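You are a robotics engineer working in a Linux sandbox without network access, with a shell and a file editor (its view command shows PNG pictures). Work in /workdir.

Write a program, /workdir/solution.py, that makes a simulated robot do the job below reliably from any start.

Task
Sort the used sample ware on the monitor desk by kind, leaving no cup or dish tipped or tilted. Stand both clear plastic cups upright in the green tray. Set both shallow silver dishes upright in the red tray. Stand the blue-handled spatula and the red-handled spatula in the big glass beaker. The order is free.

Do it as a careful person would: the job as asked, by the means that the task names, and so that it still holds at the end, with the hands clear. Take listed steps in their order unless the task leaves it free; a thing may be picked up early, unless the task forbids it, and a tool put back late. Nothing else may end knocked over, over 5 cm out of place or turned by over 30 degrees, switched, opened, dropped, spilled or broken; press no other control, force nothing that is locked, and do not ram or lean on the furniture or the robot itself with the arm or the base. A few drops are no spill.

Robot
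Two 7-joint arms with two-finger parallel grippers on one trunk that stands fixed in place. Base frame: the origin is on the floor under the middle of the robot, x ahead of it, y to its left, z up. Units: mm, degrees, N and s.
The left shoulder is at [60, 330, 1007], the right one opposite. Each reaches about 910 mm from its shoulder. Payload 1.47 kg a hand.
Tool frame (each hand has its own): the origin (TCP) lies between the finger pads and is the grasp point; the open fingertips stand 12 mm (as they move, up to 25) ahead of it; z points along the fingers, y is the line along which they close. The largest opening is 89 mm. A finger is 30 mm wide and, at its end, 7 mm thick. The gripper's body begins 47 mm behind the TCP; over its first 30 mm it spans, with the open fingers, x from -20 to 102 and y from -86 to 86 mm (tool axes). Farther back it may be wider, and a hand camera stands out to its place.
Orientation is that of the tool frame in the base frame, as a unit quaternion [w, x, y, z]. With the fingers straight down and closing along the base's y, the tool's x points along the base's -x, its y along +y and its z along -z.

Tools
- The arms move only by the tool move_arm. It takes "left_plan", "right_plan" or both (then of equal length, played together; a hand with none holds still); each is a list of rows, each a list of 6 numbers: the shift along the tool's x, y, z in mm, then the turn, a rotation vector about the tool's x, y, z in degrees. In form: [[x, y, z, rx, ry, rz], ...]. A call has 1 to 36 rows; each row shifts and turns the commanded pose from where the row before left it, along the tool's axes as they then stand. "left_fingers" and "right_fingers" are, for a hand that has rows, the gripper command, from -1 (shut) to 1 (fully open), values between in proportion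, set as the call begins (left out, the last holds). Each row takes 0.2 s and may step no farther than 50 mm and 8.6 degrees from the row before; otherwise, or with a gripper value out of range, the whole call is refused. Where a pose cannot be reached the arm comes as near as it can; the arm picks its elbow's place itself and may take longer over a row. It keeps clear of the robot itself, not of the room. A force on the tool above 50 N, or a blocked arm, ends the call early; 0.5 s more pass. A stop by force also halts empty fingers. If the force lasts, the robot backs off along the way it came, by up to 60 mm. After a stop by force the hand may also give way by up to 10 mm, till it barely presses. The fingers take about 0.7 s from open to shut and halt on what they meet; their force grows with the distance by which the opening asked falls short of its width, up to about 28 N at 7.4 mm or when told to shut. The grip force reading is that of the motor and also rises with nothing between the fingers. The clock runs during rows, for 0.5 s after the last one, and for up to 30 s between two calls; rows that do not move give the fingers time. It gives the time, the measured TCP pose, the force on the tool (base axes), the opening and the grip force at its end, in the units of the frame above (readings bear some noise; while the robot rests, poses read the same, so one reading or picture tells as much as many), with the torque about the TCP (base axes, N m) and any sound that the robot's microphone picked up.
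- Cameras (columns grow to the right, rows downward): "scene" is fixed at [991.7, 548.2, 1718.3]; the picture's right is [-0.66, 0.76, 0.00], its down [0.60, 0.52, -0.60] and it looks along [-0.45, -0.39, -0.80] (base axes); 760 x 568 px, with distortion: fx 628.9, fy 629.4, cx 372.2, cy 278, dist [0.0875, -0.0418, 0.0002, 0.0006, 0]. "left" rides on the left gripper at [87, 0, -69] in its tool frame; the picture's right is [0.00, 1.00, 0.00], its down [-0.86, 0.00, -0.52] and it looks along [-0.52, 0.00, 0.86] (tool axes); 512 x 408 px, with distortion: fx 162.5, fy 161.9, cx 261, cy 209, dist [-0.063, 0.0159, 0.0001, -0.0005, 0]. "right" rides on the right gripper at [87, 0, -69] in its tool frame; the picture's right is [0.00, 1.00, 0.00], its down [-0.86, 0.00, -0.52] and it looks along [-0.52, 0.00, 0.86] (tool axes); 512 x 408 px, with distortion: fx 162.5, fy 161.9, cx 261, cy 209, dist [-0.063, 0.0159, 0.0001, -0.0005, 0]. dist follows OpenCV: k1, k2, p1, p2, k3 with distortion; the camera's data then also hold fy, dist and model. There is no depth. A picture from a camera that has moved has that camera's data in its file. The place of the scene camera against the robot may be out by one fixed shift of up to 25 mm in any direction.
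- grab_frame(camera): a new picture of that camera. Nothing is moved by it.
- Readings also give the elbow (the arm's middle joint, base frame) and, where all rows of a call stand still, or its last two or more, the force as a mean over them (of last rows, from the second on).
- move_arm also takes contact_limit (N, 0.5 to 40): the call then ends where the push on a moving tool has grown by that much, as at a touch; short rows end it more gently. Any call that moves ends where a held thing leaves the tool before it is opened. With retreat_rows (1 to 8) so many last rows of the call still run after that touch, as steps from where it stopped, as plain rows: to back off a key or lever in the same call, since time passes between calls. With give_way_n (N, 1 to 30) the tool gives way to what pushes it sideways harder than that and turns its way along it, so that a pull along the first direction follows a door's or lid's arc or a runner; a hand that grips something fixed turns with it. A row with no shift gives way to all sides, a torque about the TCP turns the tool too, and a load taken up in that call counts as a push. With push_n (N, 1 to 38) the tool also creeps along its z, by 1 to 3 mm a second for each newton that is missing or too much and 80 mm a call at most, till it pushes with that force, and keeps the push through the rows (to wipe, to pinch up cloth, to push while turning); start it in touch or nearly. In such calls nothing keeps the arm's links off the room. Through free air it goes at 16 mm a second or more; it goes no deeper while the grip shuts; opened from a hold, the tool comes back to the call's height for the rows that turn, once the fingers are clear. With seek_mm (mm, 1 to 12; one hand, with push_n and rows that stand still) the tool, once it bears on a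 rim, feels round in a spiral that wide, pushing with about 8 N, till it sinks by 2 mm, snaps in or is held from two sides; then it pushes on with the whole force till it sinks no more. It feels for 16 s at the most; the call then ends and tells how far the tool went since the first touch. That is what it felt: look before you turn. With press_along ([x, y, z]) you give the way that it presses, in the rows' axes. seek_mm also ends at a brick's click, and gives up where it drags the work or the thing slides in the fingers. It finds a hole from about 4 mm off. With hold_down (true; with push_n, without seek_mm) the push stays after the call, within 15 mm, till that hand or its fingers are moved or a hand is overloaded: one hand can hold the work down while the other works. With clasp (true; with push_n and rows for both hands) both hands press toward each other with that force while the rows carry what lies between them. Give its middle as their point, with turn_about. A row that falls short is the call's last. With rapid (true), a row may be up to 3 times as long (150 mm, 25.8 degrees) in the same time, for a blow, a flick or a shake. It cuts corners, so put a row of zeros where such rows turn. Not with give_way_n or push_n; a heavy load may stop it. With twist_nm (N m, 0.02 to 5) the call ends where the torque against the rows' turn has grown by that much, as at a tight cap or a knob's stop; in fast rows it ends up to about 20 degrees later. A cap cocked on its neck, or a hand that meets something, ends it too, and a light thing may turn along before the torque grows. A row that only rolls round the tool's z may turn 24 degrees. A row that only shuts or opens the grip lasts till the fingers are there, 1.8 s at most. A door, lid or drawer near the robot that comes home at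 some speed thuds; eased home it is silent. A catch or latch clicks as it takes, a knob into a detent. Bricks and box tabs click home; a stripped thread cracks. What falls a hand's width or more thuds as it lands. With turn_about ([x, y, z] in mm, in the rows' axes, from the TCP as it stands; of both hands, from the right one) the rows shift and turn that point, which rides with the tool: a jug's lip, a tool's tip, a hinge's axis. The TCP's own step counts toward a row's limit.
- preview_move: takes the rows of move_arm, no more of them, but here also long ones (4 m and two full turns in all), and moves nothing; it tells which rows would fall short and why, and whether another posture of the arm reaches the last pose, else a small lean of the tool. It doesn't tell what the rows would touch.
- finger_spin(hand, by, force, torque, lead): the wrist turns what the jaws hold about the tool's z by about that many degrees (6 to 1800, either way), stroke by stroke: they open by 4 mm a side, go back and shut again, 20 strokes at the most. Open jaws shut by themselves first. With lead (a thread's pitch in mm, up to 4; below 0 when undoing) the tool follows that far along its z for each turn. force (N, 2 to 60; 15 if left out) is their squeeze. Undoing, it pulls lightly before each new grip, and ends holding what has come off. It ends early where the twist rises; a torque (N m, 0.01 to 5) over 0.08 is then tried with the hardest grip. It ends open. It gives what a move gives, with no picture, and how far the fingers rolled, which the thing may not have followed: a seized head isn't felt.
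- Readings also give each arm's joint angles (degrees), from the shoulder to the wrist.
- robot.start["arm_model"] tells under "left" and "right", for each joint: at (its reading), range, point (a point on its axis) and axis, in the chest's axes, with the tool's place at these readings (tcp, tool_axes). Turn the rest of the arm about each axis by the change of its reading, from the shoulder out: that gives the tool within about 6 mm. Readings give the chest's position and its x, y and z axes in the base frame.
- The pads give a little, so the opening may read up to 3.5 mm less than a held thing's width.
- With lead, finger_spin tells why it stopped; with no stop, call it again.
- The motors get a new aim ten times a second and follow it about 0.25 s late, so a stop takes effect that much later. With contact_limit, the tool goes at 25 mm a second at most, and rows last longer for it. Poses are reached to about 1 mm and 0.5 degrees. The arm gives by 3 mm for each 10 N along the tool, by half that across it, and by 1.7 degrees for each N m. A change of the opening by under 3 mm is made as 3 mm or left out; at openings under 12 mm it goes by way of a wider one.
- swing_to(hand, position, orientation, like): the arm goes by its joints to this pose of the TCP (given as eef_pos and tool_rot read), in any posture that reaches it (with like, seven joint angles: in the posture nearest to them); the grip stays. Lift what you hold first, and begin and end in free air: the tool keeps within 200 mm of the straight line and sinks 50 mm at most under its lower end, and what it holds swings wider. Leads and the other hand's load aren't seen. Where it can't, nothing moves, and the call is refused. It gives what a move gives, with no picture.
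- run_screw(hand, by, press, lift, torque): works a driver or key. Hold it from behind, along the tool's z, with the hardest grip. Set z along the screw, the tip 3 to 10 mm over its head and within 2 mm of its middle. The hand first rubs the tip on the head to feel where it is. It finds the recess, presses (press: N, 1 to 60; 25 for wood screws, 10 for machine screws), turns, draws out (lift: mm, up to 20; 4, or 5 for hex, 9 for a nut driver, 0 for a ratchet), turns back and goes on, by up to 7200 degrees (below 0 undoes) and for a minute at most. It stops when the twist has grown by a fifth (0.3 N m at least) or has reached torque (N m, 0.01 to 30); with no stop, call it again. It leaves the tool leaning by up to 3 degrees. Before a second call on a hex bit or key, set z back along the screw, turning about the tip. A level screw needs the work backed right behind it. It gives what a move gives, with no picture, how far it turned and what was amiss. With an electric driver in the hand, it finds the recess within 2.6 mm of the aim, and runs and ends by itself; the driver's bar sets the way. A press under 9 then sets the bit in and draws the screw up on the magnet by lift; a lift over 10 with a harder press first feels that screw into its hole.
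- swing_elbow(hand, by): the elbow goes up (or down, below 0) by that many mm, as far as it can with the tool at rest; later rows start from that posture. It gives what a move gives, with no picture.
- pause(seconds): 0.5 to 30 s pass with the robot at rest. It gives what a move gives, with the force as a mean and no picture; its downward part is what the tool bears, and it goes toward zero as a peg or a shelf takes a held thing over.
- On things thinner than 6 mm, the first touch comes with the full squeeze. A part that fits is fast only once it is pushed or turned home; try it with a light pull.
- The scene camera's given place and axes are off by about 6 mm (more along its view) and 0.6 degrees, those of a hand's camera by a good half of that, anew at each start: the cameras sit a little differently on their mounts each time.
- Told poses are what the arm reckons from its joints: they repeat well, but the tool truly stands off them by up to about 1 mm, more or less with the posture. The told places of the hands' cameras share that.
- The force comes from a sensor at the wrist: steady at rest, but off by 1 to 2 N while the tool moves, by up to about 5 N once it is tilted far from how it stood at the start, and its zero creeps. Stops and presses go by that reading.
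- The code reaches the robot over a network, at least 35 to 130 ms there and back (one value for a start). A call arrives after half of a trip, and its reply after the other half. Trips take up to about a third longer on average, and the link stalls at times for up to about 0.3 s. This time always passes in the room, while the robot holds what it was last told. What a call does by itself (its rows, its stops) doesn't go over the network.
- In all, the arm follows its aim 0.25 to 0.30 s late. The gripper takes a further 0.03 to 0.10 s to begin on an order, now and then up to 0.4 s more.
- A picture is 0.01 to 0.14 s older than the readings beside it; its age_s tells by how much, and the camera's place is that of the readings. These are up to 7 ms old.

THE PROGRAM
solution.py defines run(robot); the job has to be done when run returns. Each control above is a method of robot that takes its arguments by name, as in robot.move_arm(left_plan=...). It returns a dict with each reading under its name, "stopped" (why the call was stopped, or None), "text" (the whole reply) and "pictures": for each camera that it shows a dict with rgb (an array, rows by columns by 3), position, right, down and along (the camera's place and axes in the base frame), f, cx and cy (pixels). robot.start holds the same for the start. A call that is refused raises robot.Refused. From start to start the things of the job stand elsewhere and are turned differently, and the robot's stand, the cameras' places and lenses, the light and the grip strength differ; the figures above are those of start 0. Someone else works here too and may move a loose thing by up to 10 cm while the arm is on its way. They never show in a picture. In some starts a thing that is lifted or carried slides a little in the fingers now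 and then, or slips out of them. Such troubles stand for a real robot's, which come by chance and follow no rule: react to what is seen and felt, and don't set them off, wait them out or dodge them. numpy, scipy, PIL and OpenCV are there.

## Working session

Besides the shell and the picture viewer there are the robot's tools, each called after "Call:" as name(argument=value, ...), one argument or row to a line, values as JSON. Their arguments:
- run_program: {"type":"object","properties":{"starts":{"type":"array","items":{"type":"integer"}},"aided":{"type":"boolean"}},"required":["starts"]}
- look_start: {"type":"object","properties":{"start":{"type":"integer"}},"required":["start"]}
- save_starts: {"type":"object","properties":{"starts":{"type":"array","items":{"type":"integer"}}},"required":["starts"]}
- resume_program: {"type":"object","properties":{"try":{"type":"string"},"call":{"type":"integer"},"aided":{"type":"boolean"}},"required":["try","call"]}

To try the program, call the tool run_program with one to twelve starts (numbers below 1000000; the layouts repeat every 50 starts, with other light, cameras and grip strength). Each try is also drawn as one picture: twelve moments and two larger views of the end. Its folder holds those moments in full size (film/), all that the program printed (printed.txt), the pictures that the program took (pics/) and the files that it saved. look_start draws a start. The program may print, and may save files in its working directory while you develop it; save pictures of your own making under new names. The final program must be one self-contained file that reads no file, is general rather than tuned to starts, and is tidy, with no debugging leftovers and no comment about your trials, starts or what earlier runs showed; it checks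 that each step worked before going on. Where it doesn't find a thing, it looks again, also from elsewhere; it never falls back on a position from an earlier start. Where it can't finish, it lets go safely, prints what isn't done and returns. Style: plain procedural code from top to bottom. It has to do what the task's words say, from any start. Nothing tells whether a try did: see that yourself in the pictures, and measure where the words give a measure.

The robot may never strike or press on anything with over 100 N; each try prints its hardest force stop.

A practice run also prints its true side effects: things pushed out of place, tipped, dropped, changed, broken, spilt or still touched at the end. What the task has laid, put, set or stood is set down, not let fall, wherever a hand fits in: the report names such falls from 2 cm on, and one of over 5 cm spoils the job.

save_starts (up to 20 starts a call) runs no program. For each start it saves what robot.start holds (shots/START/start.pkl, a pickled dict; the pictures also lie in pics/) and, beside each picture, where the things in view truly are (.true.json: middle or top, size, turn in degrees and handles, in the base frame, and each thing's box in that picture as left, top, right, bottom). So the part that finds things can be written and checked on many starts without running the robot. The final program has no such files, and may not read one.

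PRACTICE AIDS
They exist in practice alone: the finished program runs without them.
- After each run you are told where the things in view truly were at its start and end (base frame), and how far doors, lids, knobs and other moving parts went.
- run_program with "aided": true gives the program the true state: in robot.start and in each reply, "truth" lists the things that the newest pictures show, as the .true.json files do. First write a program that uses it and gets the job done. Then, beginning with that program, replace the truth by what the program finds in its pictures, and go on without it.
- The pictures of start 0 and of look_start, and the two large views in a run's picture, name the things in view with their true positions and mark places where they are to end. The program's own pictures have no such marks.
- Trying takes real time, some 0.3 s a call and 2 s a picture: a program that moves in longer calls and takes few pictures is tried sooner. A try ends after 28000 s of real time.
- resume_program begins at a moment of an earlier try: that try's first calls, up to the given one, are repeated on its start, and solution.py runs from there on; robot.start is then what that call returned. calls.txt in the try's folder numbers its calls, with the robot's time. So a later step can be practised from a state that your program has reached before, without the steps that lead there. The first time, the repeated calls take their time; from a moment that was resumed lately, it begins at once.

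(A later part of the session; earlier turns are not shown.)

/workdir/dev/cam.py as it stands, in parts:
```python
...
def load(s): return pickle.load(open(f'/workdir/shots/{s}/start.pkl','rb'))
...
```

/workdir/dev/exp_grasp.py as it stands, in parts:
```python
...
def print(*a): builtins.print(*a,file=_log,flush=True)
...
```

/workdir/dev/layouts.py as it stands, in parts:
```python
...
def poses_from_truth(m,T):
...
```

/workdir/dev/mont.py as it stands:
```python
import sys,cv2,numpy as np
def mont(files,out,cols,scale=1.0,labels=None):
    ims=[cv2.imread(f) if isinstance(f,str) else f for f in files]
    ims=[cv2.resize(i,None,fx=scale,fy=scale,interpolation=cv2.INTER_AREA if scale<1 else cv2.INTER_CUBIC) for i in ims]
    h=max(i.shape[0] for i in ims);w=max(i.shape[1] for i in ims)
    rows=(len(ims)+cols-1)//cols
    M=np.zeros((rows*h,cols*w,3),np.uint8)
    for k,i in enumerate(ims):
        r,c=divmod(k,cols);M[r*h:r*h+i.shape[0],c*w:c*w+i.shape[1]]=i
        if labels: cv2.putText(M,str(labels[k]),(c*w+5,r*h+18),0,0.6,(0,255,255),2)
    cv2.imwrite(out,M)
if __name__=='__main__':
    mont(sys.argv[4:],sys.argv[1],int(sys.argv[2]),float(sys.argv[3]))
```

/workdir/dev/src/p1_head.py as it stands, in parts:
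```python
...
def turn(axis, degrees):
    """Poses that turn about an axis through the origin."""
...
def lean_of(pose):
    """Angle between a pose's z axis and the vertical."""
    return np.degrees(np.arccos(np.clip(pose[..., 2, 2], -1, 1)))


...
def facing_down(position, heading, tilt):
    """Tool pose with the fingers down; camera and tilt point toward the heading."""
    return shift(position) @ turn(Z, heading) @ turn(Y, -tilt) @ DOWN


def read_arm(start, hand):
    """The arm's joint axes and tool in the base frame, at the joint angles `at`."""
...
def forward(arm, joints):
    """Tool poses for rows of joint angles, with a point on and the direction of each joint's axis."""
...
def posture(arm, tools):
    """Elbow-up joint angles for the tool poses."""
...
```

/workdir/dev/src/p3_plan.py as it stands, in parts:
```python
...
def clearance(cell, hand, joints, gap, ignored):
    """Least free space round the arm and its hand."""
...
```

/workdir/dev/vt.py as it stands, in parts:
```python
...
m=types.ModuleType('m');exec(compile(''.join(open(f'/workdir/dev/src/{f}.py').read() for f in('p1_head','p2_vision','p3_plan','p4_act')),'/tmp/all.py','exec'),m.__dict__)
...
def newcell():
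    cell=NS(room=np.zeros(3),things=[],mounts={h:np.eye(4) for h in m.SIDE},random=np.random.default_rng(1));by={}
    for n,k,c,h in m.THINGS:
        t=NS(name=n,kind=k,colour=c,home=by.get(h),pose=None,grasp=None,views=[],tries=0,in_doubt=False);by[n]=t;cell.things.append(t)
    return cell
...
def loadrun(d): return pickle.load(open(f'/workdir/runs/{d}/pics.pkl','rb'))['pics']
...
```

```bash
cd /workdir; cat dev/src/p4_act.py; cat dev/src/hooks.py
```

```text
# ---------------------------------------------------------------- moving

def tool_pose(cell, hand):
    """The hand's measured pose."""
    pose = shift(cell.reading[hand + "_eef_pos"])
    pose[:3, :3] = Rotation.from_quat(np.roll(cell.reading[hand + "_tool_rot"], -1)).as_matrix()
    return pose


def joints_of(cell, hand):
    """The arm's measured joint angles."""
    return np.array(cell.reading[hand + "_joint angles"], float)


def apart(pose, other):
    """How far two poses differ, with a degree counted as a millimetre."""
    return norm((pose - other)[:3] * [40, 40, 40, 1])


def move(cell, hand, poses, step=22.0, **options):
    """Go in straight lines through the poses. True if the hand arrived without being stopped."""
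    rows, here = [], tool_pose(cell, hand)
    for pose in poses:
        change = inv(here) @ pose
        spin = Rotation.from_matrix(change[:3, :3]).as_rotvec(degrees=True)
        count = int(max(norm(change[:3, 3]) / step, norm(spin) / 7)) + 1
        for back in turn(spin, -np.arange(count) / count):
            rows.append((np.r_[back[:3, :3] @ change[:3, 3], spin] / count).tolist())
        here = pose
    for first in range(0, len(rows), 36):
        cell.reading = cell.robot.move_arm(**{hand + "_plan": rows[first:first + 36]}, **options)
        if cell.reading["stopped"]:
            return False
    return apart(tool_pose(cell, hand), here) < 5


def grip(cell, hand, gap):
    """Ask for a finger gap and wait for the fingers."""
    cell.reading = cell.robot.move_arm(**{hand + "_plan": [[0.0] * 6] * 3, hand + "_fingers": gap / 44.5 - 1})


def holds(cell, hand, thing):
    """Whether the fingers stand as they do on this thing."""
    return GAPS[thing.kind][2] < cell.reading[hand + "_finger_gap"] < GAPS[thing.kind][3]


def back_off(cell, hand, distance=HOVER):
    """Draw the hand back along its fingers."""
    move(cell, hand, [tool_pose(cell, hand) @ along(Z, -distance)])


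def swing(cell, hand, joints):
    """Go by the joints to a posture. True if the arm arrived without being stopped."""
    tool = forward(cell.arms[hand], joints[None])[0][0]
    try:
        cell.reading = cell.robot.swing_to(
            hand=hand, position=tool[:3, 3].tolist(), like=joints.tolist(),
            orientation=np.roll(Rotation.from_matrix(tool[:3, :3]).as_quat(), 1).tolist())
    except cell.robot.Refused:
        return False
    return not cell.reading["stopped"]


def raise_elbow(cell, hand):
    """Free an arm that was stopped: lift the hand a little and bring the elbow back up."""
    tool = along(Z, 15) @ tool_pose(cell, hand)
    swing(cell, hand, solve(cell.arms[hand], tool[None], joints_of(cell, hand)[None], 20, 0.6)[0][0])


def travel(cell, hand, goal):
    """Swing the empty hand to a posture, by the first way that leaves enough room."""
    arm, start = cell.arms[hand], joints_of(cell, hand)
    gap = cell.reading[hand + "_finger_gap"]
    if np.abs(goal - start).max() < 3:
        return True
    ways = [[goal]]
    for lift in (10, 20, 35):
        raised = lift * (np.arange(7) == 1)
        ways += [[start - raised, goal - raised, goal], [start - raised, arm.rest, goal - raised, goal]]
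    rooms = []
    for way in ways:
        path = np.concatenate([np.linspace(a, b, 16) for a, b in zip([start] + way, way)])
        room = clearance(cell, hand, path, gap, None)
        rooms.append(min(room.min() - min(room[0], room[-1], 50) + 3, 0))
    if max(rooms) < -35:
        return False
    way = ways[int(np.argmax(rooms))]
    return all(swing(cell, hand, joints) for a, b in zip([start] + way, way)
               for joints in np.linspace(a, b, 2 + int(np.abs(b - a)[:6].max() / 45))[1:])


def bring(cell, hand, goal):
    """Swing one hand to a posture, with the other arm out of the way."""
    other = "right" if hand == "left" else "left"
    return travel(cell, other, cell.arms[other].rest) and travel(cell, hand, goal)


# ---------------------------------------------------------------- taking and putting

def take(cell, plan):
    """Come in on the thing, correcting the aim by sight, and close the fingers on it."""
    hand, thing, planned = plan.hand, plan.thing, plan.thing.pose
    opening, squeeze = GAPS[thing.kind][:2]
    if not bring(cell, hand, plan.hover):
        return False
    grip(cell, hand, opening)
    for back in (HOVER, 45, 0):
        aim = thing.pose
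        tool = aim @ plan.grasp @ along(Z, -back)
        if back > 0:
            move(cell, hand, [tool])
        else:
            move(cell, hand, [tool @ along(Z, -42)])
            move(cell, hand, [tool], step=5, contact_limit=4)
        look(cell, hand)
        if thing.in_doubt or apart(thing.pose, planned) > 15 or apart(tool_pose(cell, hand), tool) > 4:
            back_off(cell, hand, HOVER - back)
            return False
    if apart(thing.pose, aim) < 7:
        grip(cell, hand, squeeze)
        if holds(cell, hand, thing):
            thing.grasp = inv(aim) @ tool_pose(cell, hand)
            return True
        grip(cell, hand, opening)
    back_off(cell, hand)
    thing.in_doubt, thing.views = True, []
    look(cell, hand)
    return False


def carry(cell, hand, thing, to_home):
    """Take the held thing over its place, looking on the way. Gives its set-down pose, or None."""
    plan = plan_carry(cell, hand, joints_of(cell, hand), thing, thing.grasp, to_home)
    if plan is None:
        return None
    end = plan.end @ inv(thing.grasp)
    others = [(other, other.pose) for other in cell.things if other is not thing and other.pose is not None]
    grasp = thing.grasp
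    far = norm((plan.route - plan.route[-1])[:, :3, 3], axis=1) > 110
    for leg in (plan.route[far], plan.route[~far]):
        if len(leg) == 0:
            continue
        if not move(cell, hand, leg) or not holds(cell, hand, thing):
            return None
        look(cell, hand, thing)
        if thing.grasp is not grasp or any(apart(other.pose, pose) > 12 for other, pose in others):
            return None
        if to_home and thing.home.in_doubt:
            return None
    if to_home:
        spots = home_spots(cell, thing)
        offsets = spots - plan.spot
        if len(spots) == 0 or norm(offsets, axis=1).min() > 15:
            return None
        end = shift(offsets[norm(offsets, axis=1).argmin()]) @ end
    return end


def set_down(cell, hand, thing, end):
    """Lower the held thing till it touches. True if it touched where the floor should be."""
    tool = end @ thing.grasp
    above = along(Z, tool_pose(cell, hand)[2, 3] - tool[2, 3]) @ tool
    if not move(cell, hand, [above]):
        return False
    for _ in range(2):
        move(cell, hand, [along(Z, -6) @ tool], step=4, contact_limit=2.5)
        if not holds(cell, hand, thing):
            return False
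        if tool_pose(cell, hand)[2, 3] - tool[2, 3] < (7 if thing.kind == "dish" else 13):
            return True
    move(cell, hand, [above])
    return False


def put(cell, plan):
    """Lift the thing, carry it to its place, let go of it there and see how it stands."""
    hand, thing, placed = plan.hand, plan.thing, None
    move(cell, hand, [along(Z, CARRY_HEIGHTS[0]) @ tool_pose(cell, hand)])
    for attempt in range(7):
        if placed is None and holds(cell, hand, thing):
            if cell.reading["stopped"]:
                raise_elbow(cell, hand)
            look(cell, hand, thing)
            end = carry(cell, hand, thing, plan.to_home and attempt < 4 and not thing.home.in_doubt)
            if end is not None and set_down(cell, hand, thing, end):
                placed = end
    if placed is None and holds(cell, hand, thing):
        move(cell, hand, [along(Z, -200) @ tool_pose(cell, hand)], step=4, contact_limit=3)
    thing.pose, thing.in_doubt, thing.views = placed, True, []
    grip(cell, hand, GAPS[thing.kind][4])
    back_off(cell, hand)
    look(cell, hand)


def run(robot):
    """Sort the ware, then park the arms and say what is not done."""
    cell = SimpleNamespace(robot=robot, reading=robot.start, room=np.zeros(3), things=[],
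                           arms={hand: read_arm(robot.start, hand) for hand in SIDE},
                           mounts={hand: np.eye(4) for hand in SIDE}, random=np.random.default_rng(1))
    for arm in cell.arms.values():
        arm.rest = posture(arm, facing_down([340, 520 * arm.side, 1150], 0, 0)[None])[0]
    for name, kind, colour, home in THINGS:
        home = next((thing for thing in cell.things if thing.name == home), None)
        cell.things.append(SimpleNamespace(name=name, kind=kind, colour=colour, home=home, pose=None,
                                           in_doubt=False, views=[], grasp=None, tries=0))

    survey(cell)
    plan = next_plan(cell)
    while plan is not None:
        plan.thing.tries += 1
        taken = take(cell, plan)
        if taken:
            put(cell, plan)
        unsure = any(thing.in_doubt for thing in cell.things) or not taken and plan.thing.tries > 2
        plan = None if unsure else next_plan(cell)
        if plan is None:
            survey(cell)
            plan = next_plan(cell)

    for hand, arm in cell.arms.items():
        travel(cell, hand, arm.rest)
    undone = [thing.name for thing in cell.things if thing.home is not None and not is_home(thing)]
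    print("Not done: " + ", ".join(undone) if undone else "All the ware is sorted.")

# ======== development hooks ========
import builtins as _b, pickle as _pk, time as _time, types as _ty, traceback as _tb, sys as _sys
_log=open('log.txt','w');_depth=[0]
np.set_printoptions(suppress=True,precision=1,linewidth=220)
def LOG(*a): _b.print(' '*_depth[0]+' '.join(str(x) for x in a),file=_log,flush=True)
_SH={'sample cup':'cup','tall sample cup':'tall','mixing beaker':'beaker','weighing dish':'dish','lab spatula':'spat','passed tray':'green','rejected tray':'red'}
class _Rob:
    def __init__(s,r): s.r=r;s.start=r.start;s.Refused=r.Refused;s.last_truth=r.start.get('truth',[]);s.pics=[];s.n=0;s.known=[];s.rep=r.start;s.tr()
    def tr(s):
        out=[]
        for t in s.last_truth:
            if t['name'] in _SH and 'centre' in t and 'size' in t:
                k=(_SH[t['name']],*t['centre'],t['yaw'],t['tilt'])
                if not any(k[0]==o[0] and max(abs(a-b) for a,b in zip(k[1:4],o[1:4]))<1.5 and abs(k[5]-o[5])<1.5 for o in s.known): out.append('%s(%d,%d,%d y%d t%d)'%k);s.known.append(k)
        return ' '.join(out)
    def __getattr__(s,name):
        def call(**kw):
            s.n+=1
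            try: rep=getattr(s.r,name)(**kw)
            except s.Refused as e: LOG('#%d'%s.n,name,'REFUSED',str(e)[:150]);raise
            if 'truth' in rep: s.last_truth=rep['truth']
            if name=='grab_frame':
                c=kw['camera'];s.pics.append(dict(cam=c,n=s.n,pic=rep['pictures'][c],truth=rep.get('truth'),rep={k:v for k,v in s.rep.items() if k not in('truth','pictures','text','arm_model')},tag=_TAG[0]));LOG('#%d'%s.n,'pic',len(s.pics)-1,c,s.tr())
            else:
                s.rep=rep;h=kw.get('hand') or ('left' if 'left_plan' in kw else 'right')
                snd=[l[:90] for l in rep['text'].split('\n') if 'sound' in l or 'heard' in l or 'short' in l]
                LOG('#%d'%s.n,'t%.0f'%rep['time_s'],name[:4],h[0],np.round(rep[h+'_eef_pos']).astype(int).tolist(),np.round(rep[h+'_joint angles']).astype(int).tolist() if name=='swing_to' or len(kw.get(h+'_plan',[]))>10 else '','gap',rep[h+'_finger_gap'],('STOP '+rep['stopped'][15:][:70]+' F%s'%rep[h+'_contact_force']) if rep['stopped'] else '',*snd,s.tr())
            return rep
        return call
_TAG=[''];_CUR=[None]
def _wrap(name,show):
    f=globals()[name]
    def g(*a,**k):
        nm=' '.join(x.name if hasattr(x,'name') else x.thing.name if hasattr(x,'thing') else str(x) for x in a if hasattr(x,'name') or hasattr(x,'thing') or isinstance(x,(str,bool)));t0=_time.process_time()
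        if not name.startswith('plan'): LOG('>',name,nm);_TAG[0]=name+' '+nm
        if name=='take': _CUR[0]=a[1].thing
        _depth[0]+=1
        try: r=f(*a,**k)
        finally: _depth[0]-=1
        o=show(r,*a)
        if o is not None: LOG('<',name,nm,o,'(%.0fs)'%(_time.process_time()-t0))
        return r
    globals()[name]=g
_wrap('plan_pick',lambda r,c,t,h:'None' if r is None else f'{r.hand} cost {r.cost:.1f} z {(t.pose@r.grasp)[:3,2]*100} x {(t.pose@r.grasp)[:3,0]*100}')
_wrap('take',lambda r,*a:r);_wrap('put',lambda r,c,p:f'home={is_home(p.thing)} doubt={p.thing.in_doubt}');_wrap('carry',lambda r,*a:'None' if r is None else r[:3,3]);_wrap('set_down',lambda r,*a:r)
_wrap('survey',lambda r,c,*a:' '.join(f'{t.name}:{None if t.pose is None else _note(c,t,t.views)}' for t in c.things)+f' room {c.room}')
def _note(c,t,views):
    p=middle(t,t.pose);s=f'({p[0]:.0f},{p[1]:.0f},{p[2]:.0f} l{lean_of(t.pose):.0f}) r{score(views,t,t.pose[None])[0]:.2f}'
    L=poses_from_truth(_M,c.robot.last_truth)[0].get(t.name if t.kind=='tray' else t.kind,[])
    if L: s+=' e%.0f'%min(norm(middle(t,q)-p) for q in L)
    return s
_track=track
def track(cell,view,t):
    p,n,d=t.pose,len(t.views),t.in_doubt;_track(cell,view,t);a=apart(p,t.pose)
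    if t.in_doubt or d or a>4 or (t is _CUR[0] and t.views and t.views[-1] is view): LOG('   ~',t.name,'DOUBT' if t.in_doubt else '','MOVED %.0f'%a if a>4 else '',_note(cell,t,[view]))
_th=track_held
def track_held(view,t,tool):
    g=t.grasp;_th(view,t,tool)
    if g is not t.grasp: LOG('   ~ SLID',t.name,'%.0f'%apart(g,t.grasp),'lean %.0f'%lean_of(t.pose))
_M=_ty.SimpleNamespace(**globals())
_run=run
def run(robot):
    r=_Rob(robot)
    try: _run(r)
    except Exception: LOG(_tb.format_exc());raise
    finally:
        LOG('cpu %.0f'%_time.process_time());_pk.dump(dict(pics=r.pics,start={k:v for k,v in r.start.items() if k!='pictures'}),open('pics.pkl','wb'))
```

```bash
cd /workdir; ls runs | tail -20; ls runs/012_start27; grep -n "" runs/012_start27/log.txt | sed -n '150,330p' | cut -c1-220
```

```text
011_start13
011_start14
011_start15
011_start16
011_start17
011_start18
011_start19
011_start20
011_start21
011_start22
011_start23
011_start24
012_start22
012_start24
012_start25
012_start26
012_start27
012_start28
012_start29
012_start72
calls.txt
film
film.png
log.txt
pics
pics.pkl
printed.txt
solution.py
150:  #100 pic 29 left 
151:  #101 t212 move l [572, 320, 884]  gap 43.5  cup(572,323,860 y129 t1)
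152:  #102 pic 30 left 
153: < carry left short cup True [572.3 318.2 788. ] (2s)
154: > set_down left short cup
155:  #103 t214 move l [573, 318, 883]  gap 43.5  cup(573,320,859 y129 t0)
156:  #104 t217 move l [573, 319, 848] [28, 26, -14, 109, -37, 63, 127] gap 43.5 STOP 11 (left hand): the force on the tool changed by as much as was asked; F[0.0, -0.3, 0.1] cup(573,320,824 y128 t1)
157: < set_down left short cup True (0s)
158: #105 t218 move l [573, 319, 848]  gap 67.6  
159: #106 t220 move l [573, 248, 933]  gap 67.6  
160: #107 pic 31 left 
161:    ~ short cup  MOVED 43 (575,318,824 l0) r0.55 e3
162:< put short cup home=True doubt=False (2s)
163:< plan_pick first dish True right cost 17.8 z [  0.   34.2 -94. ] x [100.  -0.   0.] (3s)
164:< plan_pick red spatula True left cost 17.1 z [   0.   -0. -100.] x [99.9 -5.4 -0. ] (3s)
165:< plan_pick blue spatula True left cost 11.1 z [ 17.2  29.6 -94. ] x [-47.2 -81.2 -34.2] (7s)
166:> take first dish
167: #108 t235 swin l [491, 410, 1096] [20, -5, -16, 104, -26, 88, 56] gap 67.6  
168: #109 t237 swin l [340, 520, 1150] [21, -34, -36, 110, -19, 98, -13] gap 67.6  
169: #110 t239 swin r [530, -240, 1084] [29, -7, -19, 107, 2, 72, 4] gap 14.8  
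170: #111 t241 swin r [516, 62, 918] [40, 20, -4, 104, 24, 47, 20] gap 14.8  
171: #112 t243 move r [517, 62, 918]  gap 22.0  
172: #113 t244 move r [517, 63, 919]  gap 22.0  
173: #114 pic 32 right 
174:    ~ first dish   (518,149,792 l0) r0.46 e3
175: #115 t246 move r [518, 85, 856]  gap 22.0  
176: #116 pic 33 right 
177:    ~ first dish   (518,149,792 l0) r0.38 e3
178: #117 t247 move r [517, 86, 854]  gap 22.0  
179: #118 t250 move r [517, 100, 814]  gap 22.0  
180: #119 pic 34 right 
181:    ~ first dish   (518,149,792 l0) r0.36 e3
182: #120 t252 move r [517, 100, 815]  gap 7.6  dish(519,147,793 y-89 t1)
183:< take first dish True (1s)
184:> put first dish
185: #121 t253 move r [517, 100, 852]  gap 7.6  dish(518,147,830 y-89 t1)
186: #122 pic 35 right 
187: > carry right first dish True
188:  #123 t259 move r [630, -251, 852] [12, 23, -10, 110, 33, 43, 3] gap 7.6  dish(649,-209,830 y-112 t1)
189:  #124 pic 36 right 
190:  #125 t261 move r [562, -362, 852]  gap 7.6  dish(586,-322,831 y-118 t0)
191:  #126 pic 37 right 
192: < carry right first dish True [ 586.5 -319.2  788. ] (1s)
193: > set_down right first dish
194:  #127 t262 move r [562, -362, 852]  gap 7.6  
195:  #128 t265 move r [562, -360, 817] [4, 16, -13, 126, 38, 37, -8] gap 7.6 STOP 11 (right hand): the force on the tool changed by as much as was asked F[-0.3, -0.2, 0.7] dish(587,-321,796 y-119 t0)
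196: < set_down right first dish True (0s)
197: #129 t267 move r [562, -361, 817]  gap 14.4  
198: #130 t269 move r [543, -394, 920]  gap 14.4  
199: #131 pic 38 right 
200:    ~ first dish  MOVED 29 (587,-322,796 l0) r0.67 e1
201:< put first dish home=True doubt=False (2s)
202:< plan_pick red spatula True left cost 17.1 z [   0.    0. -100.] x [99.8 -6.3 -0. ] (5s)
203:< plan_pick blue spatula True left cost 10.9 z [ 16.9  29.7 -94. ] x [-46.4 -81.7 -34.2] (11s)
204:> take blue spatula
205: #132 t287 swin r [468, -423, 1062] [11, -16, -26, 117, 4, 74, -7] gap 14.4  
206: #133 t288 swin r [340, -520, 1150] [19, -33, -35, 110, -18, 98, -14] gap 14.4  
207: #134 t290 swin l [526, 251, 1115] [36, -1, -17, 95, -19, 88, -36] gap 67.6  
208: #135 t293 swin l [465, -99, 919] [51, 32, 4, 81, -21, 76, -59] gap 67.6  
209: #136 t295 move l [464, -101, 919]  gap 35.5  
210: #137 t296 move l [466, -100, 919]  gap 35.5  
211: #138 pic 39 left 
212:    ~ blue spatula   (490,-56,791 l90) r0.48 e2
213: #139 t297 move l [476, -81, 859]  gap 35.5  
214: #140 pic 40 left 
215:    ~ blue spatula   (490,-56,791 l90) r0.38 e2
216: #141 t299 move l [477, -80, 854]  gap 35.5  
217: #142 t301 move l [483, -67, 814]  gap 35.5  
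218: #143 pic 41 left 
219: #144 t303 move l [484, -68, 815]  gap 14.1  
220:< take blue spatula True (1s)
221:> put blue spatula
222: #145 t304 move l [483, -68, 853]  gap 14.1  spat(511,-19,829 y60 t0)
223: #146 pic 42 left 
224: > carry left blue spatula True
225:  #147 t310 move l [657, 217, 987] [-1, 20, 2, 94, 34, 62, -91] gap 14.1  spat(654,232,928 y103 t51)
226:  #148 pic 43 left 
227:  #149 t313 move l [691, 356, 1031]  gap 14.1  spat(694,351,970 y121 t72)
228:  #150 pic 44 left 
229: < carry left blue spatula True [682.3 370.5 791. ] (1s)
230: > set_down left blue spatula
231:  #151 t314 move l [691, 355, 1032]  gap 14.1  
232:  #152 t321 move l [691, 355, 923] [-16, 28, -1, 99, 64, 59, -114] gap 14.1 STOP 29 (left hand): the force on the tool changed by as much as was asked; F[0.0, -0.7, 0.2] spat(694,351,862 y120 t72)
233: < set_down left blue spatula True (0s)
234: #153 t322 move l [691, 355, 923]  gap 30.0  spat(693,350,854 y113 t56)
235: #154 t324 move l [647, 430, 991]  gap 30.0  
236: #155 pic 45 left 
237:    ~ blue spatula  MOVED 23 (702,324,890 l34) r0.67 e5
238:< put blue spatula home=True doubt=False (2s)
239:< plan_pick red spatula True left cost 26.9 z [   0.    0. -100.] x [99.8 -6.8 -0. ] (3s)
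240:> take red spatula
241: #156 t329 swin l [641, 428, 1092] [-22, 10, -5, 99, 58, 71, -112] gap 30.0  
242: #157 t331 swin l [683, 251, 1051] [-1, 24, -2, 77, 29, 74, -47] gap 30.0  
243: #158 t333 swin l [692, 76, 1041] [22, 37, 0, 56, 0, 77, 18] gap 30.0  
244: #159 t335 swin l [689, 78, 923] [22, 47, 0, 56, 0, 77, 18] gap 30.0  
245: #160 t337 move l [688, 78, 922]  gap 35.9  
246: #161 t338 move l [689, 78, 921]  gap 35.9  
247: #162 pic 46 left 
248:    ~ red spatula   (684,78,791 l90) r0.71 e2
249: #163 t340 move l [687, 78, 857]  gap 35.9  
250: #164 pic 47 left 
251:    ~ red spatula   (683,77,791 l90) r0.73 e3
252: #165 t341 move l [689, 77, 854]  gap 35.9  
253: #166 t344 move l [688, 77, 811]  gap 35.9  
254: #167 pic 48 left 
255:    ~ red spatula   (683,77,791 l90) r0.50 e3
256: #168 t346 move l [688, 77, 811]  gap 14.1  spat(642,80,791 y176 t0)
257:< take red spatula True (1s)
258:> put red spatula
259: #169 t347 move l [687, 76, 849]  gap 14.1  spat(641,79,829 y176 t0)
260: #170 pic 49 left 
261: > carry left red spatula True
262:  #171 t353 move l [690, 245, 986] [-51, 27, 56, 108, 40, 34, -90] gap 14.1  spat(683,256,937 y123 t52)
263:  #172 pic 50 left 
264:  #173 t355 move l [699, 362, 1022]  gap 14.1  spat(700,357,972 y100 t72)
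265:  #174 pic 51 left 
266: < carry left red spatula True [694.7 380.1 791. ] (1s)
267: > set_down left red spatula
268:  #175 t357 move l [698, 362, 1022]  gap 14.1  
269:  #176 t363 move l [698, 363, 912] [-54, 62, 51, 77, 30, 70, -112] gap 14.1 STOP 29 (left hand): the force on the tool changed by as much as was asked; F[0.1, -0.6, 0.5] spat(690,349,854 y110 t56) spat(700,358,862 y1
270: < set_down left red spatula True (0s)
271: #177 t365 move l [698, 363, 912]  gap 30.0  spat(704,357,859 y110 t65)
272: #178 t367 move l [677, 466, 945]  gap 30.0  
273: #179 pic 52 left 
274:    ~ red spatula  MOVED 31 (711,328,890 l34) r0.58 e13
275:< put red spatula home=True doubt=False (2s)
276:> survey 
277: #180 t369 swin l [618, 400, 893] [-31, 32, 20, 89, 12, 72, -73] gap 30.0  spat(684,334,855 y114 t56) beaker(684,345,831 y100 t0) spat(698,342,858 y115 t63)
278: #181 t370 swin l [548, 448, 996] [-11, -1, -2, 116, -4, 57, -37] gap 30.0  
279: #182 t372 swin l [470, 440, 1020] [22, -34, -36, 142, -20, 43, -1] gap 30.0  
280: #183 pic 53 left 
281: #184 t374 swin l [536, 419, 1033] [20, -10, -28, 119, -7, 57, 37] gap 30.0  
282: #185 t376 swin l [600, 330, 1000] [22, 14, -25, 96, 6, 72, 76] gap 30.0  
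283: #186 pic 54 left 
284: #187 t379 swin l [560, 170, 1000] [20, 5, -5, 107, 10, 62, -60] gap 30.0  
285: #188 pic 55 left 
286: #189 t382 swin l [480, 40, 1020] [35, -10, 2, 128, -11, 39, 24] gap 30.0  
287: #190 pic 56 left 
288: #191 t384 swin l [492, 301, 1111] [27, -22, -16, 118, -14, 68, 5] gap 30.0  
289: #192 t387 swin l [340, 519, 1150] [24, -35, -37, 110, -21, 99, -12] gap 30.0  
290: #193 t388 swin r [422, -492, 1080] [20, -33, -35, 126, -19, 71, -8] gap 14.4  
291: #194 t389 swin r [470, -440, 1020] [21, -34, -35, 142, -20, 42, -1] gap 14.4  
292: #195 pic 57 right 
293: #196 t392 swin r [535, -420, 1033] [19, -10, -28, 119, -6, 57, 37] gap 14.4  
294: #197 t394 swin r [600, -330, 1000] [22, 13, -24, 96, 6, 72, 76] gap 14.4  
295: #198 pic 58 right 
296: #199 t397 swin r [560, -170, 1000] [19, 5, -5, 107, 10, 63, -60] gap 14.4  
297: #200 pic 59 right 
298: #201 t401 swin r [480, -40, 1019] [34, -10, 2, 127, -11, 39, 23] gap 14.4  
299: #202 pic 60 right 
300:< survey  green tray:(523,348,785 l0) r0.82 e1 red tray:(611,-361,785 l0) r0.92 e1 beaker:(685,344,831 l0) r0.50 e1 tall cup:(482,343,830 l0) r0.52 e1 short cup:(572,320,824 l0) r0.49 e1 first dish:(587,-320,796 l0) 
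301:< plan_pick red spatula True None (0s)
302:< plan_pick red spatula False None (0s)
303:#203 t412 swin r [491, -302, 1112] [26, -22, -15, 118, -14, 69, 4] gap 14.4  
304:#204 t414 swin r [340, -519, 1150] [20, -33, -35, 110, -19, 98, -14] gap 14.4  
305:cpu 126
```

```bash
cd /workdir; cat /tmp/t22.py; echo ------; cat /tmp/t17.py; echo -----; cat dev/vt.py; echo ------; cat dev/plantest.py; cat /tmp/sub.py; echo; cat /tmp/t16.py
```

```text
import sys,glob; sys.path.insert(0,'/workdir/dev')
from vt import *
from numpy.linalg import norm,inv
exec(open('/tmp/t21.py').read().split("if __name__")[0])
A=np.arange(-40,41,2.);sh=m.grid(np.arange(-6,7,2),np.arange(-3,3.1,1),[-3,0,3])
rows=[];first={}
for d,i,p,c,t,f in H:
    cell=newcell();v=view(cell,p);tool=m.tool_pose(cell,p['cam'])
    if f[0]==i:
        first=inv(tool)@poses_from_truth(m,[t])[0]['spatula'][0];ok=min(t['tilt'],180-t['tilt'])<10
    if not ok: continue
    s=int(d.split('start')[1])
    if os.path.exists(f'/tmp/cal{s}.pkl'): v.camera=v.told@pickle.load(open(f'/tmp/cal{s}.pkl','rb'))[0][p['cam']];cal=1
    else: cal=0
    th=NS(kind='spatula',colour=colour(v,tool,first));piv=m.along(m.Z,18)
    poses=tool@(m.shift(sh)[:,None]@piv@m.turn(m.Y,A)@inv(piv))@first
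    S=m.score([v],th,poses.reshape(-1,4,4)).reshape(len(sh),-1)-0.008*norm(sh*[1,0,1],axis=1)[:,None]
    S=S.max(0);k=S.argmax();gain=S[k]-S[np.abs(A)<=4].max()
    a0=np.arctan2(*(f[1]-[0,0,18])[[0,2]]);a1=np.arctan2(*(c-[0,0,18])[[0,2]]);tr=np.degrees(a1-a0)
    rows.append((f[1][0]>0,cal,tr,A[k],S[k],gain))
    if abs(tr)>5 or gain>0.03: print(d,i,'fwd' if f[1][0]>0 else 'rev',cal,'true %.0f found %.0f r %.2f gain %.2f'%(tr,A[k],S[k],gain))
R=np.array(rows)
for fw in(1,0):
    r=R[R[:,0]==fw];print(fw,len(r),'err',np.percentile(np.abs(r[:,2]-r[:,3]),[50,90,97,100]),'r',np.percentile(r[:,4],[0,10,50])*100)
------
import sys; sys.path.insert(0,'/workdir/dev')
from vt import *
from numpy.linalg import norm,inv
def settle(views,thing,pose):
    def rate(level):
        return lambda poses: m.score(views,thing,poses,level)-np.abs(m.carried(poses,m.skin_points(thing.kind))[...,2].min(1)-m.DESK-2).clip(4,None)*0.01+0.04
    pivot=pose@m.along(m.Z,np.mean(m.CONES[thing.kind][-1][:2]))
    pose,r=m.polish(rate('coarse'),pose,pivot,np.eye(6)[:5],(6,3),0.002)
    return m.polish(rate('fine'),pose,pivot,np.eye(6)[:5],(2,1,0.5),0.002)
for s in map(int,sys.argv[1:]):
    P=loadrun(f'011_start{s}');cell=newcell();cell.mounts,cell.room,poses=pickle.load(open(f'/tmp/cal{s}.pkl','rb'))
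    I=[i for i,p in enumerate(P) if p['tag'].startswith('survey')]
    for k in range(0,len(I),8):
        V=[view(cell,P[i]) for i in I[k:k+8]]
        T=poses_from_truth(m,[t for i in I[k:k+8] for t in P[i]['truth']])[0]
        for t,p in zip(cell.things,poses): t.pose=p if k==0 or not t.home else None
        if k: m.find_things(cell,V,'fine',.27)
        o=[]
        for t in cell.things[3:]:
            if t.pose is None: o.append('None');continue
            r0=m.score(V,t,t.pose[None])[0];p,r=settle(V,t,t.pose)
            q=min(T[t.kind],key=lambda q:norm(m.middle(t,q)-m.middle(t,p)))
            o.append(f'{t.name[:3]} {r0:.2f}+{r-r0:.2f} l{m.lean_of(t.pose):.0f}/{m.lean_of(p):.0f}/{m.lean_of(q):.0f} dz{(m.middle(t,p)-m.middle(t,q))[2]:.0f}')
        print(s,k,' | '.join(o),flush=True)
-----
"offline harness for vision"
import sys,time,types,pickle,numpy as np,cv2,os
sys.path.insert(0,'/workdir/dev')
from layouts import poses_from_truth
from mont import mont
m=types.ModuleType('m');exec(compile(''.join(open(f'/workdir/dev/src/{f}.py').read() for f in('p1_head','p2_vision','p3_plan','p4_act')),'/tmp/all.py','exec'),m.__dict__)
open('/tmp/all.py','w').write(''.join(open(f'/workdir/dev/src/{f}.py').read() for f in('p1_head','p2_vision','p3_plan','p4_act')))
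np.set_printoptions(suppress=True,precision=1,linewidth=200)
NS=types.SimpleNamespace
def newcell():
    cell=NS(room=np.zeros(3),things=[],mounts={h:np.eye(4) for h in m.SIDE},random=np.random.default_rng(1));by={}
    for n,k,c,h in m.THINGS:
        t=NS(name=n,kind=k,colour=c,home=by.get(h),pose=None,grasp=None,views=[],tries=0,in_doubt=False);by[n]=t;cell.things.append(t)
    return cell
def feed(cell,p):
    cell.reading=p['rep'];cell.robot=NS(grab_frame=lambda camera:{'pictures':{camera:p['pic']}})
def view(cell,p):
    feed(cell,p);v=m.take_view(cell,p['cam']);v.rgb=p['pic']['rgb'];return v
def loadrun(d): return pickle.load(open(f'/workdir/runs/{d}/pics.pkl','rb'))['pics']
def err(t,T):
    "distance to the nearest true thing of that kind"
    if t.pose is None: return None
    P,_=poses_from_truth(m,T);L=P.get(t.name if t.kind=='tray' else t.kind,[])
    if not L: return np.nan
    d=[np.linalg.norm((m.middle(t,t.pose)-m.middle(t,p))[:2]) for p in L];return min(d)
def draw(v,items,k=2):
    im=v.rgb[:,:,::-1].astype(np.float32);im=(255*(im/255)**0.8*(0.6+0.4*v.open[...,None])).astype(np.uint8);im=cv2.resize(im,None,fx=k,fy=k,interpolation=cv2.INTER_CUBIC)
    for t,pose,col in items:
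        if pose is None: continue
        P,D,W=m.outline(t.kind,m.carried(np.linalg.inv(pose),v.camera[None,:3,3]))
        u,w,_=m.pixels(v,m.carried(pose[None],P))
        for a,b,c in zip(u[0],w[0],W[0]):
            if c>0.05 and abs(a)<999 and abs(b)<999: cv2.circle(im,(int((a*k+(k-1)/2)*8),int((b*k+(k-1)/2)*8)),7,col,-1,cv2.LINE_AA,3)
    return im
------
import sys,time,types,pickle,numpy as np,os
sys.path.insert(0,'/workdir/dev')
from layouts import *
m=types.ModuleType('m');exec(''.join(open(f'/workdir/dev/src/{f}.py').read() for f in('p1_head','p2_vision','p3_plan')),m.__dict__)
np.set_printoptions(suppress=True,precision=0,linewidth=200)
NS=types.SimpleNamespace
DETAIL=float(os.environ.get('DETAIL',0))
def mk(s):
    S=pickle.load(open(f'/workdir/shots/{s}/start.pkl','rb'));P,room=poses_from_truth(m,layout(s))
    if room is None:
        room=np.zeros(3)
        for d in P.get('dish',[]):
            o=d[:2,3]-[710,-130]
            if np.abs((o+25)%50-25).max()<1.5 and -110<o.min() and o.max()<60: room=np.r_[o,0]
    cell=NS(arms={h:m.read_arm(S,h) for h in m.SIDE},room=room,random=np.random.default_rng(0),things=[])
    by={}
    for n,k,c,h in m.THINGS:
        L=P.get(n if k=='tray' else k,[]);t=NS(name=n,kind=k,colour=c,home=by.get(h),pose=L.pop(0) if L else None,tries=0,in_doubt=False);by[n]=t;cell.things.append(t)
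    if os.environ.get('ROOM'):
        new=np.r_[eval(os.environ['ROOM']),0]
        for t in cell.things:
            if t.pose is not None: t.pose=m.shift(new-cell.room)@t.pose
        cell.room=new
    if os.environ.get('SPAT'):
        for t,x in zip(cell.things[3:7],(-45,45,-45,45)):
            if t.home.pose is not None: t.pose=t.home.pose@m.shift([x,x/4,3])
    return cell
def play(cell,s):
    out=[];t0=time.time()
    for _ in range(12):
        p=m.next_plan(cell)
        if p is None: break
        t=p.thing;to_home=p.to_home
        arm=cell.arms[p.hand];tool=t.pose@p.grasp;q=m.posture(arm,tool[None])[0]
        c=m.plan_carry(cell,p.hand,q,t,p.grasp,to_home)
        if c is None: out.append('carry none');break
        h=(c.route[3]@np.linalg.inv(p.grasp))[2,3]-785
        out.append(f'{t.name[:3]} {p.hand[0]}{"" if to_home else " RELAY"}{" REV" if t.kind=="spatula" and p.grasp[2,0]>0 else ""} c{p.cost:.0f} t{180-m.lean_of(tool):.0f} h{h:.0f}')
        if DETAIL and p.cost>DETAIL:
            G=m.GAPS[t.kind];qq=q[None];o=[]
            def info(qq,T,gap,held):
                cl=m.clearance(cell,p.hand,qq,gap,t)[0];hc=m.free_space(cell,m.carried(T@np.linalg.inv(p.grasp),m.skin_points(t.kind)),t).min()
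                return cl,hc,min(np.minimum(qq-arm.limits[0],arm.limits[1]-qq).min(),qq[0,3]-30,150-qq[0,5])
            g=info(qq,tool,G[0],0);R=[]
            for T in c.route: qq=m.solve(arm,T[None],qq,6)[0];R.append(info(qq,T,G[3],1))
            D=[]
            for z in np.linspace(c.route[-1][2,3]-c.end[2,3],0,8): T=m.along(m.Z,z)@c.end;qq=m.solve(arm,T[None],qq,6)[0];D.append(info(qq,T,G[4],1))
            print('   ',s,t.name,p.hand,'cost %.0f'%p.cost,'grasp',np.array(g),'route',np.min(R,0),'down',np.min(D,0),'q',qq[0],'end',c.end[:3,3],'z',c.end[:3,2]*100)
        t.pose=c.end@np.linalg.inv(p.grasp);t.tries+=1
        if to_home and t.kind=='spatula':
            a=t.pose[:3,2]*[1,1,0];a/=np.linalg.norm(a);t.pose=m.shift(t.home.pose[:3,3]-28*a+[0,0,6])@m.turn(np.cross(m.Z,a),34)
    left=[t.name+('?' if t.pose is None or t.home.pose is None else '!!') for t in cell.things[3:] if not m.is_home(t)]
    print(s,cell.room[:2],' | '.join(out),left or '',f'{time.time()-t0:.0f}s',flush=True)
if __name__=='__main__':
    for s in map(int,sys.argv[1:]): play(mk(s),s)
def sub(f,a,b):
    f='/workdir/dev/src/'+f;s=open(f).read();assert s.count(a)==1,(f,a,s.count(a));open(f,'w').write(s.replace(a,b))

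"calibrate every 011 run once; store the mounts"
import sys; sys.path.insert(0,'/workdir/dev')
from vt import *
for s in map(int,sys.argv[1:]):
    P=loadrun(f'011_start{s}');cell=newcell();V=[view(cell,p) for p in P[:8]]
    m.find_room(cell,V);m.find_things(cell,V,'coarse',.36);m.calibrate(cell,V);m.find_things(cell,V,'fine',.36)
    pickle.dump((cell.mounts,cell.room,[t.pose for t in cell.things]),open(f'/tmp/cal{s}.pkl','wb'))
    print(s,[i for i,p in enumerate(P) if p['tag'].startswith('survey')],flush=True)
```

```bash
cd /workdir; export OMP_NUM_THREADS=1 OPENBLAS_NUM_THREADS=1; cat > /tmp/t23.py <<'E'
import sys; sys.path.insert(0,'/workdir/dev')
from vt import *
from numpy.linalg import norm,inv
D=pickle.load(open('/workdir/runs/012_start27/pics.pkl','rb'));P=D['pics'];S=D['start']
cell=newcell();cell.arms={h:m.read_arm(S,h) for h in m.SIDE}
for arm in cell.arms.values(): arm.rest=m.posture(arm,m.facing_down([340,520*arm.side,1150],0,0)[None])[0]
p=P[52];print(p['rep']['left_joint angles'],p['rep']['left_eef_pos'])
T,room=poses_from_truth(m,p['truth']);print(room)
for t in p['truth']:
    if 'centre' in t: print(t['name'],t['centre'],t.get('yaw'),t.get('tilt'))
for t in cell.things:
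    L=T.get(t.name if t.kind=='tray' else t.kind,[]);t.pose=L.pop(0) if L else None
arm=cell.arms['left'];start=np.array(p['rep']['left_joint angles'],float)
goal=m.posture(arm,m.facing_down([470,440,1020],0,25)[None])[0]
ways=[[goal]]
for lift in (10,20,35):
    raised=lift*(np.arange(7)==1)
    ways+=[[start-raised,goal-raised,goal],[start-raised,arm.rest,goal-raised,goal]]
for way in ways:
    path=np.concatenate([np.linspace(a,b,16) for a,b in zip([start]+way,way)])
    room=m.clearance(cell,'left',path,30,None)
    print(np.round(room).astype(int))
print(m.forward(arm,np.linspace(start,goal,16))[0][:,:3,3])
E
python /tmp/t23.py; grep -n "beaker(" runs/012_start27/log.txt | cut -c1-250; cat runs/012_start27/printed.txt | tail; sed -n 176,184p runs/012_start27/calls.txt | cut -c1-400
```

```text
[-58.0, 64.1, 49.0, 62.8, 26.9, 85.7, -108.8] [676.7, 465.7, 945.0]
[0. 0. 0.]
tall sample cup [483.0, 343.0, 831.0] -176.0 0
sample cup [573.0, 320.0, 824.0] 128.0 0
weighing dish [587.0, -321.0, 795.0] -119.0 0
weighing dish [638.0, -398.0, 795.0] -106.0 0
lab spatula [690.0, 349.0, 854.0] 110.0 56
mixing beaker [689.0, 360.0, 831.0] 93.0 0
lab spatula [704.0, 357.0, 859.0] 110.0 65
passed tray [522.0, 347.0, 796.0] 175.0 0
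computer monitor [935.0, 385.0, 1062.0] -90.0 0
computer monitor cord [990.0, 543.0, 834.0] None None
tied mains lead [860.0, 732.0, 806.0] -78.0 2
die plug knob [713.0, -644.0, 1052.0] None None
computer power button [827.0, 85.0, 914.0] None None
[ -1  28   3  -2   3  19  38  64  91 114 128 141 149 147 133 116]
[ -1   4   8  12  17  20  23  26  30  33  36  39  43  46  49  52  52  83  76  68  73  87 107 134 162 182 199 187 175 162 142 124 124 123 123 122 122 121 121 121 120 120 120 120 120 119 117 116]
[ -1   4   8  12  17  20  23  26  30  33  36  39  43  46  49  52  52  86  91  90 103 123 148 173 184 192 186 163 144 125 107  87  87  82  78  78  80  84  90  97 105 111 114 115 117 119 121 124 124
 123 123 122 122 121 121 121 120 120 120 120 120 119 117 116]
[ -1   8  17  23  30  36  43  49  56  62  69  75  82  88  93  94  94  91  97 108 123 142 155 172 184 192 201 212 200 183 163 138 138 136 134 132 130 128 126 125 123 122 121 121 120 120 119 116]
[ -1   8  17  23  30  36  43  49  56  62  69  75  82  88  93  94  94  97 105 119 136 157 173 179 184 192 191 169 149 129 108  87  87  83  81  81  83  87  93 100 108 115 123 128 131 133 136 138 138
 136 134 132 130 128 126 125 123 122 121 121 120 120 119 116]
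[ -1  15  26  38  49  61  72  84  93  96  99 103 107 112 117 123 123 122 129 144 164 174 175 178 184 192 201 212 225 218 191 148 148 148 148 147 146 145 140 136 132 129 126 123 121 120 120 116]
[ -1  15  26  38  49  61  72  84  93  96  99 103 107 112 117 123 123 124 132 145 162 174 175 179 184 192 201 179 157 134 111  87  87  85  85  86  90  95 101 108 116 125 135 144 154 163 157 148 148
 148 148 147 146 145 140 136 132 129 126 123 121 120 120 116]
[[ 677.   465.8  945.6]
 [ 670.7  428.4  921. ]
 [ 659.6  405.4  901.9]
 [ 646.3  394.7  890.4]
 [ 632.7  393.6  887.6]
 [ 619.5  399.   893.6]
 [ 606.6  408.3  907.4]
 [ 593.4  419.1  927. ]
 [ 579.4  430.   950.2]
 [ 564.1  440.   974.2]
 [ 547.6  448.3  996.4]
 [ 530.3  454.5 1014.4]
 [ 513.1  457.9 1026.3]
 [ 496.8  457.5 1031.2]
 [ 482.3  452.1 1028.9]
 [ 470.   440.  1020. ]]
277: #180 t369 swin l [618, 400, 893] [-31, 32, 20, 89, 12, 72, -73] gap 30.0  spat(684,334,855 y114 t56) beaker(684,345,831 y100 t0) spat(698,342,858 y115 t63)
Not done: red spatula
176 363.2 s move_arm
177 364.9 s move_arm
178 366.6 s move_arm
179 366.7 s grab_frame
180 368.8 s swing_to
181 370.4 s swing_to
182 372.0 s swing_to
183 372.1 s grab_frame
184 373.9 s swing_to
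```

```bash
cd /workdir; export OMP_NUM_THREADS=1 OPENBLAS_NUM_THREADS=1; cat > /tmp/t24.py <<'E'
import sys,glob; sys.path.insert(0,'/workdir/dev')
from vt import *
from numpy.linalg import norm,inv
for d in sorted(glob.glob('/workdir/runs/01[012]_*/pics.pkl')):
    d=d.split('/')[-2];P=loadrun(d)
    I=[i for i,p in enumerate(P) if p['tag'].startswith('survey')][-8:]
    if I[0]<8: continue
    for i in I:
        T=poses_from_truth(m,P[i]['truth'])[0]
        if len(T.get('spatula',[]))==2 and T.get('beaker'):
            b=T['beaker'][0];o=[]
            for s in T['spatula']:
                f=s[:3,3]-b[:3,3];a=s[:3,2];r=f+a*(92-f[2])/a[2]
                h=np.arctan2(r[1],r[0]);R=m.turn(m.Z,-np.degrees(h))[:3,:3];a2=R@a
                o.append('foot %s rim %.0f lean %.0f skew %.0f'%(np.round(R@f),norm(r[:2]),m.lean_of(s),np.degrees(np.arctan2(a2[1],a2[0]))))
            print(d,' | '.join(o));break
E
python /tmp/t24.py
```

```text
Traceback (most recent call last):
  File "/tmp/t24.py", line 7, in <module>
    if I[0]<8: continue
       ~^^^
IndexError: list index out of range
```

```bash
cd /workdir; export OMP_NUM_THREADS=1 OPENBLAS_NUM_THREADS=1; sed -i 's/if I\[0\]<8/if not I or I[0]<8/' /tmp/t24.py; python /tmp/t24.py
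```

```text
011_start13 foot [-29. -10.   8.] rim 25 lean 33 skew 10 | foot [-31.  -8.   8.] rim 25 lean 34 skew 8
011_start15 foot [ 1. -3.  6.] rim 25 lean 16 skew 7 | foot [-7. -5.  6.] rim 25 lean 21 skew 9
011_start16 foot [-31.  -8.   8.] rim 25 lean 34 skew 8 | foot [-31.  -6.   7.] rim 26 lean 34 skew 6
011_start17 foot [-30.   7.   8.] rim 26 lean 34 skew -7 | foot [-31.   7.   7.] rim 26 lean 34 skew -7
011_start18 foot [-31.  -7.   8.] rim 25 lean 34 skew 8 | foot [-30.  -8.   7.] rim 24 lean 33 skew 9
011_start19 foot [-27. -13.   8.] rim 24 lean 32 skew 14 | foot [-31.   0.   8.] rim 25 lean 34 skew -0
011_start20 foot [-30.   8.   8.] rim 26 lean 34 skew -8 | foot [-27.   7.   8.] rim 25 lean 32 skew -8
011_start21 foot [-30.   8.   8.] rim 26 lean 34 skew -8 | foot [-31.   6.   7.] rim 26 lean 34 skew -6
011_start22 foot [117.  40.   6.] rim 385508128102914688 lean 90 skew -0 | foot [-31.  -1.   7.] rim 26 lean 34 skew 1
011_start23 foot [-30.  -9.   8.] rim 26 lean 34 skew 9 | foot [-30.  -9.   7.] rim 24 lean 33 skew 9
011_start24 foot [-30.  -4.   7.] rim 25 lean 33 skew 4 | foot [-30. -10.   7.] rim 24 lean 33 skew 10
012_start22 foot [-30.   8.   8.] rim 26 lean 34 skew -8 | foot [-31.   6.   7.] rim 26 lean 34 skew -6
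012_start24 foot [-31.   1.   8.] rim 25 lean 34 skew -1 | foot [28.  1.  7.] rim 31 lean 2 skew -13
012_start25 foot [-30.  -9.   8.] rim 25 lean 34 skew 9 | foot [-30.  -7.   8.] rim 26 lean 34 skew 7
012_start26 foot [-29.   2.   7.] rim 25 lean 33 skew -2 | foot [-30.   9.   8.] rim 25 lean 34 skew -9
012_start27 foot [-31. -10.   8.] rim 25 lean 34 skew 10 | foot [-15.  23.   7.] rim 21 lean 27 skew -32
012_start28 foot [-32.   7.   7.] rim 25 lean 34 skew -7 | foot [-30.   7.   8.] rim 26 lean 34 skew -7
012_start29 foot [-29. -10.   7.] rim 25 lean 33 skew 10 | foot [-31.  -5.   7.] rim 26 lean 34 skew 5
012_start72 foot [-30.   8.   7.] rim 26 lean 34 skew -8 | foot [-30.   8.   8.] rim 23 lean 33 skew -9
```

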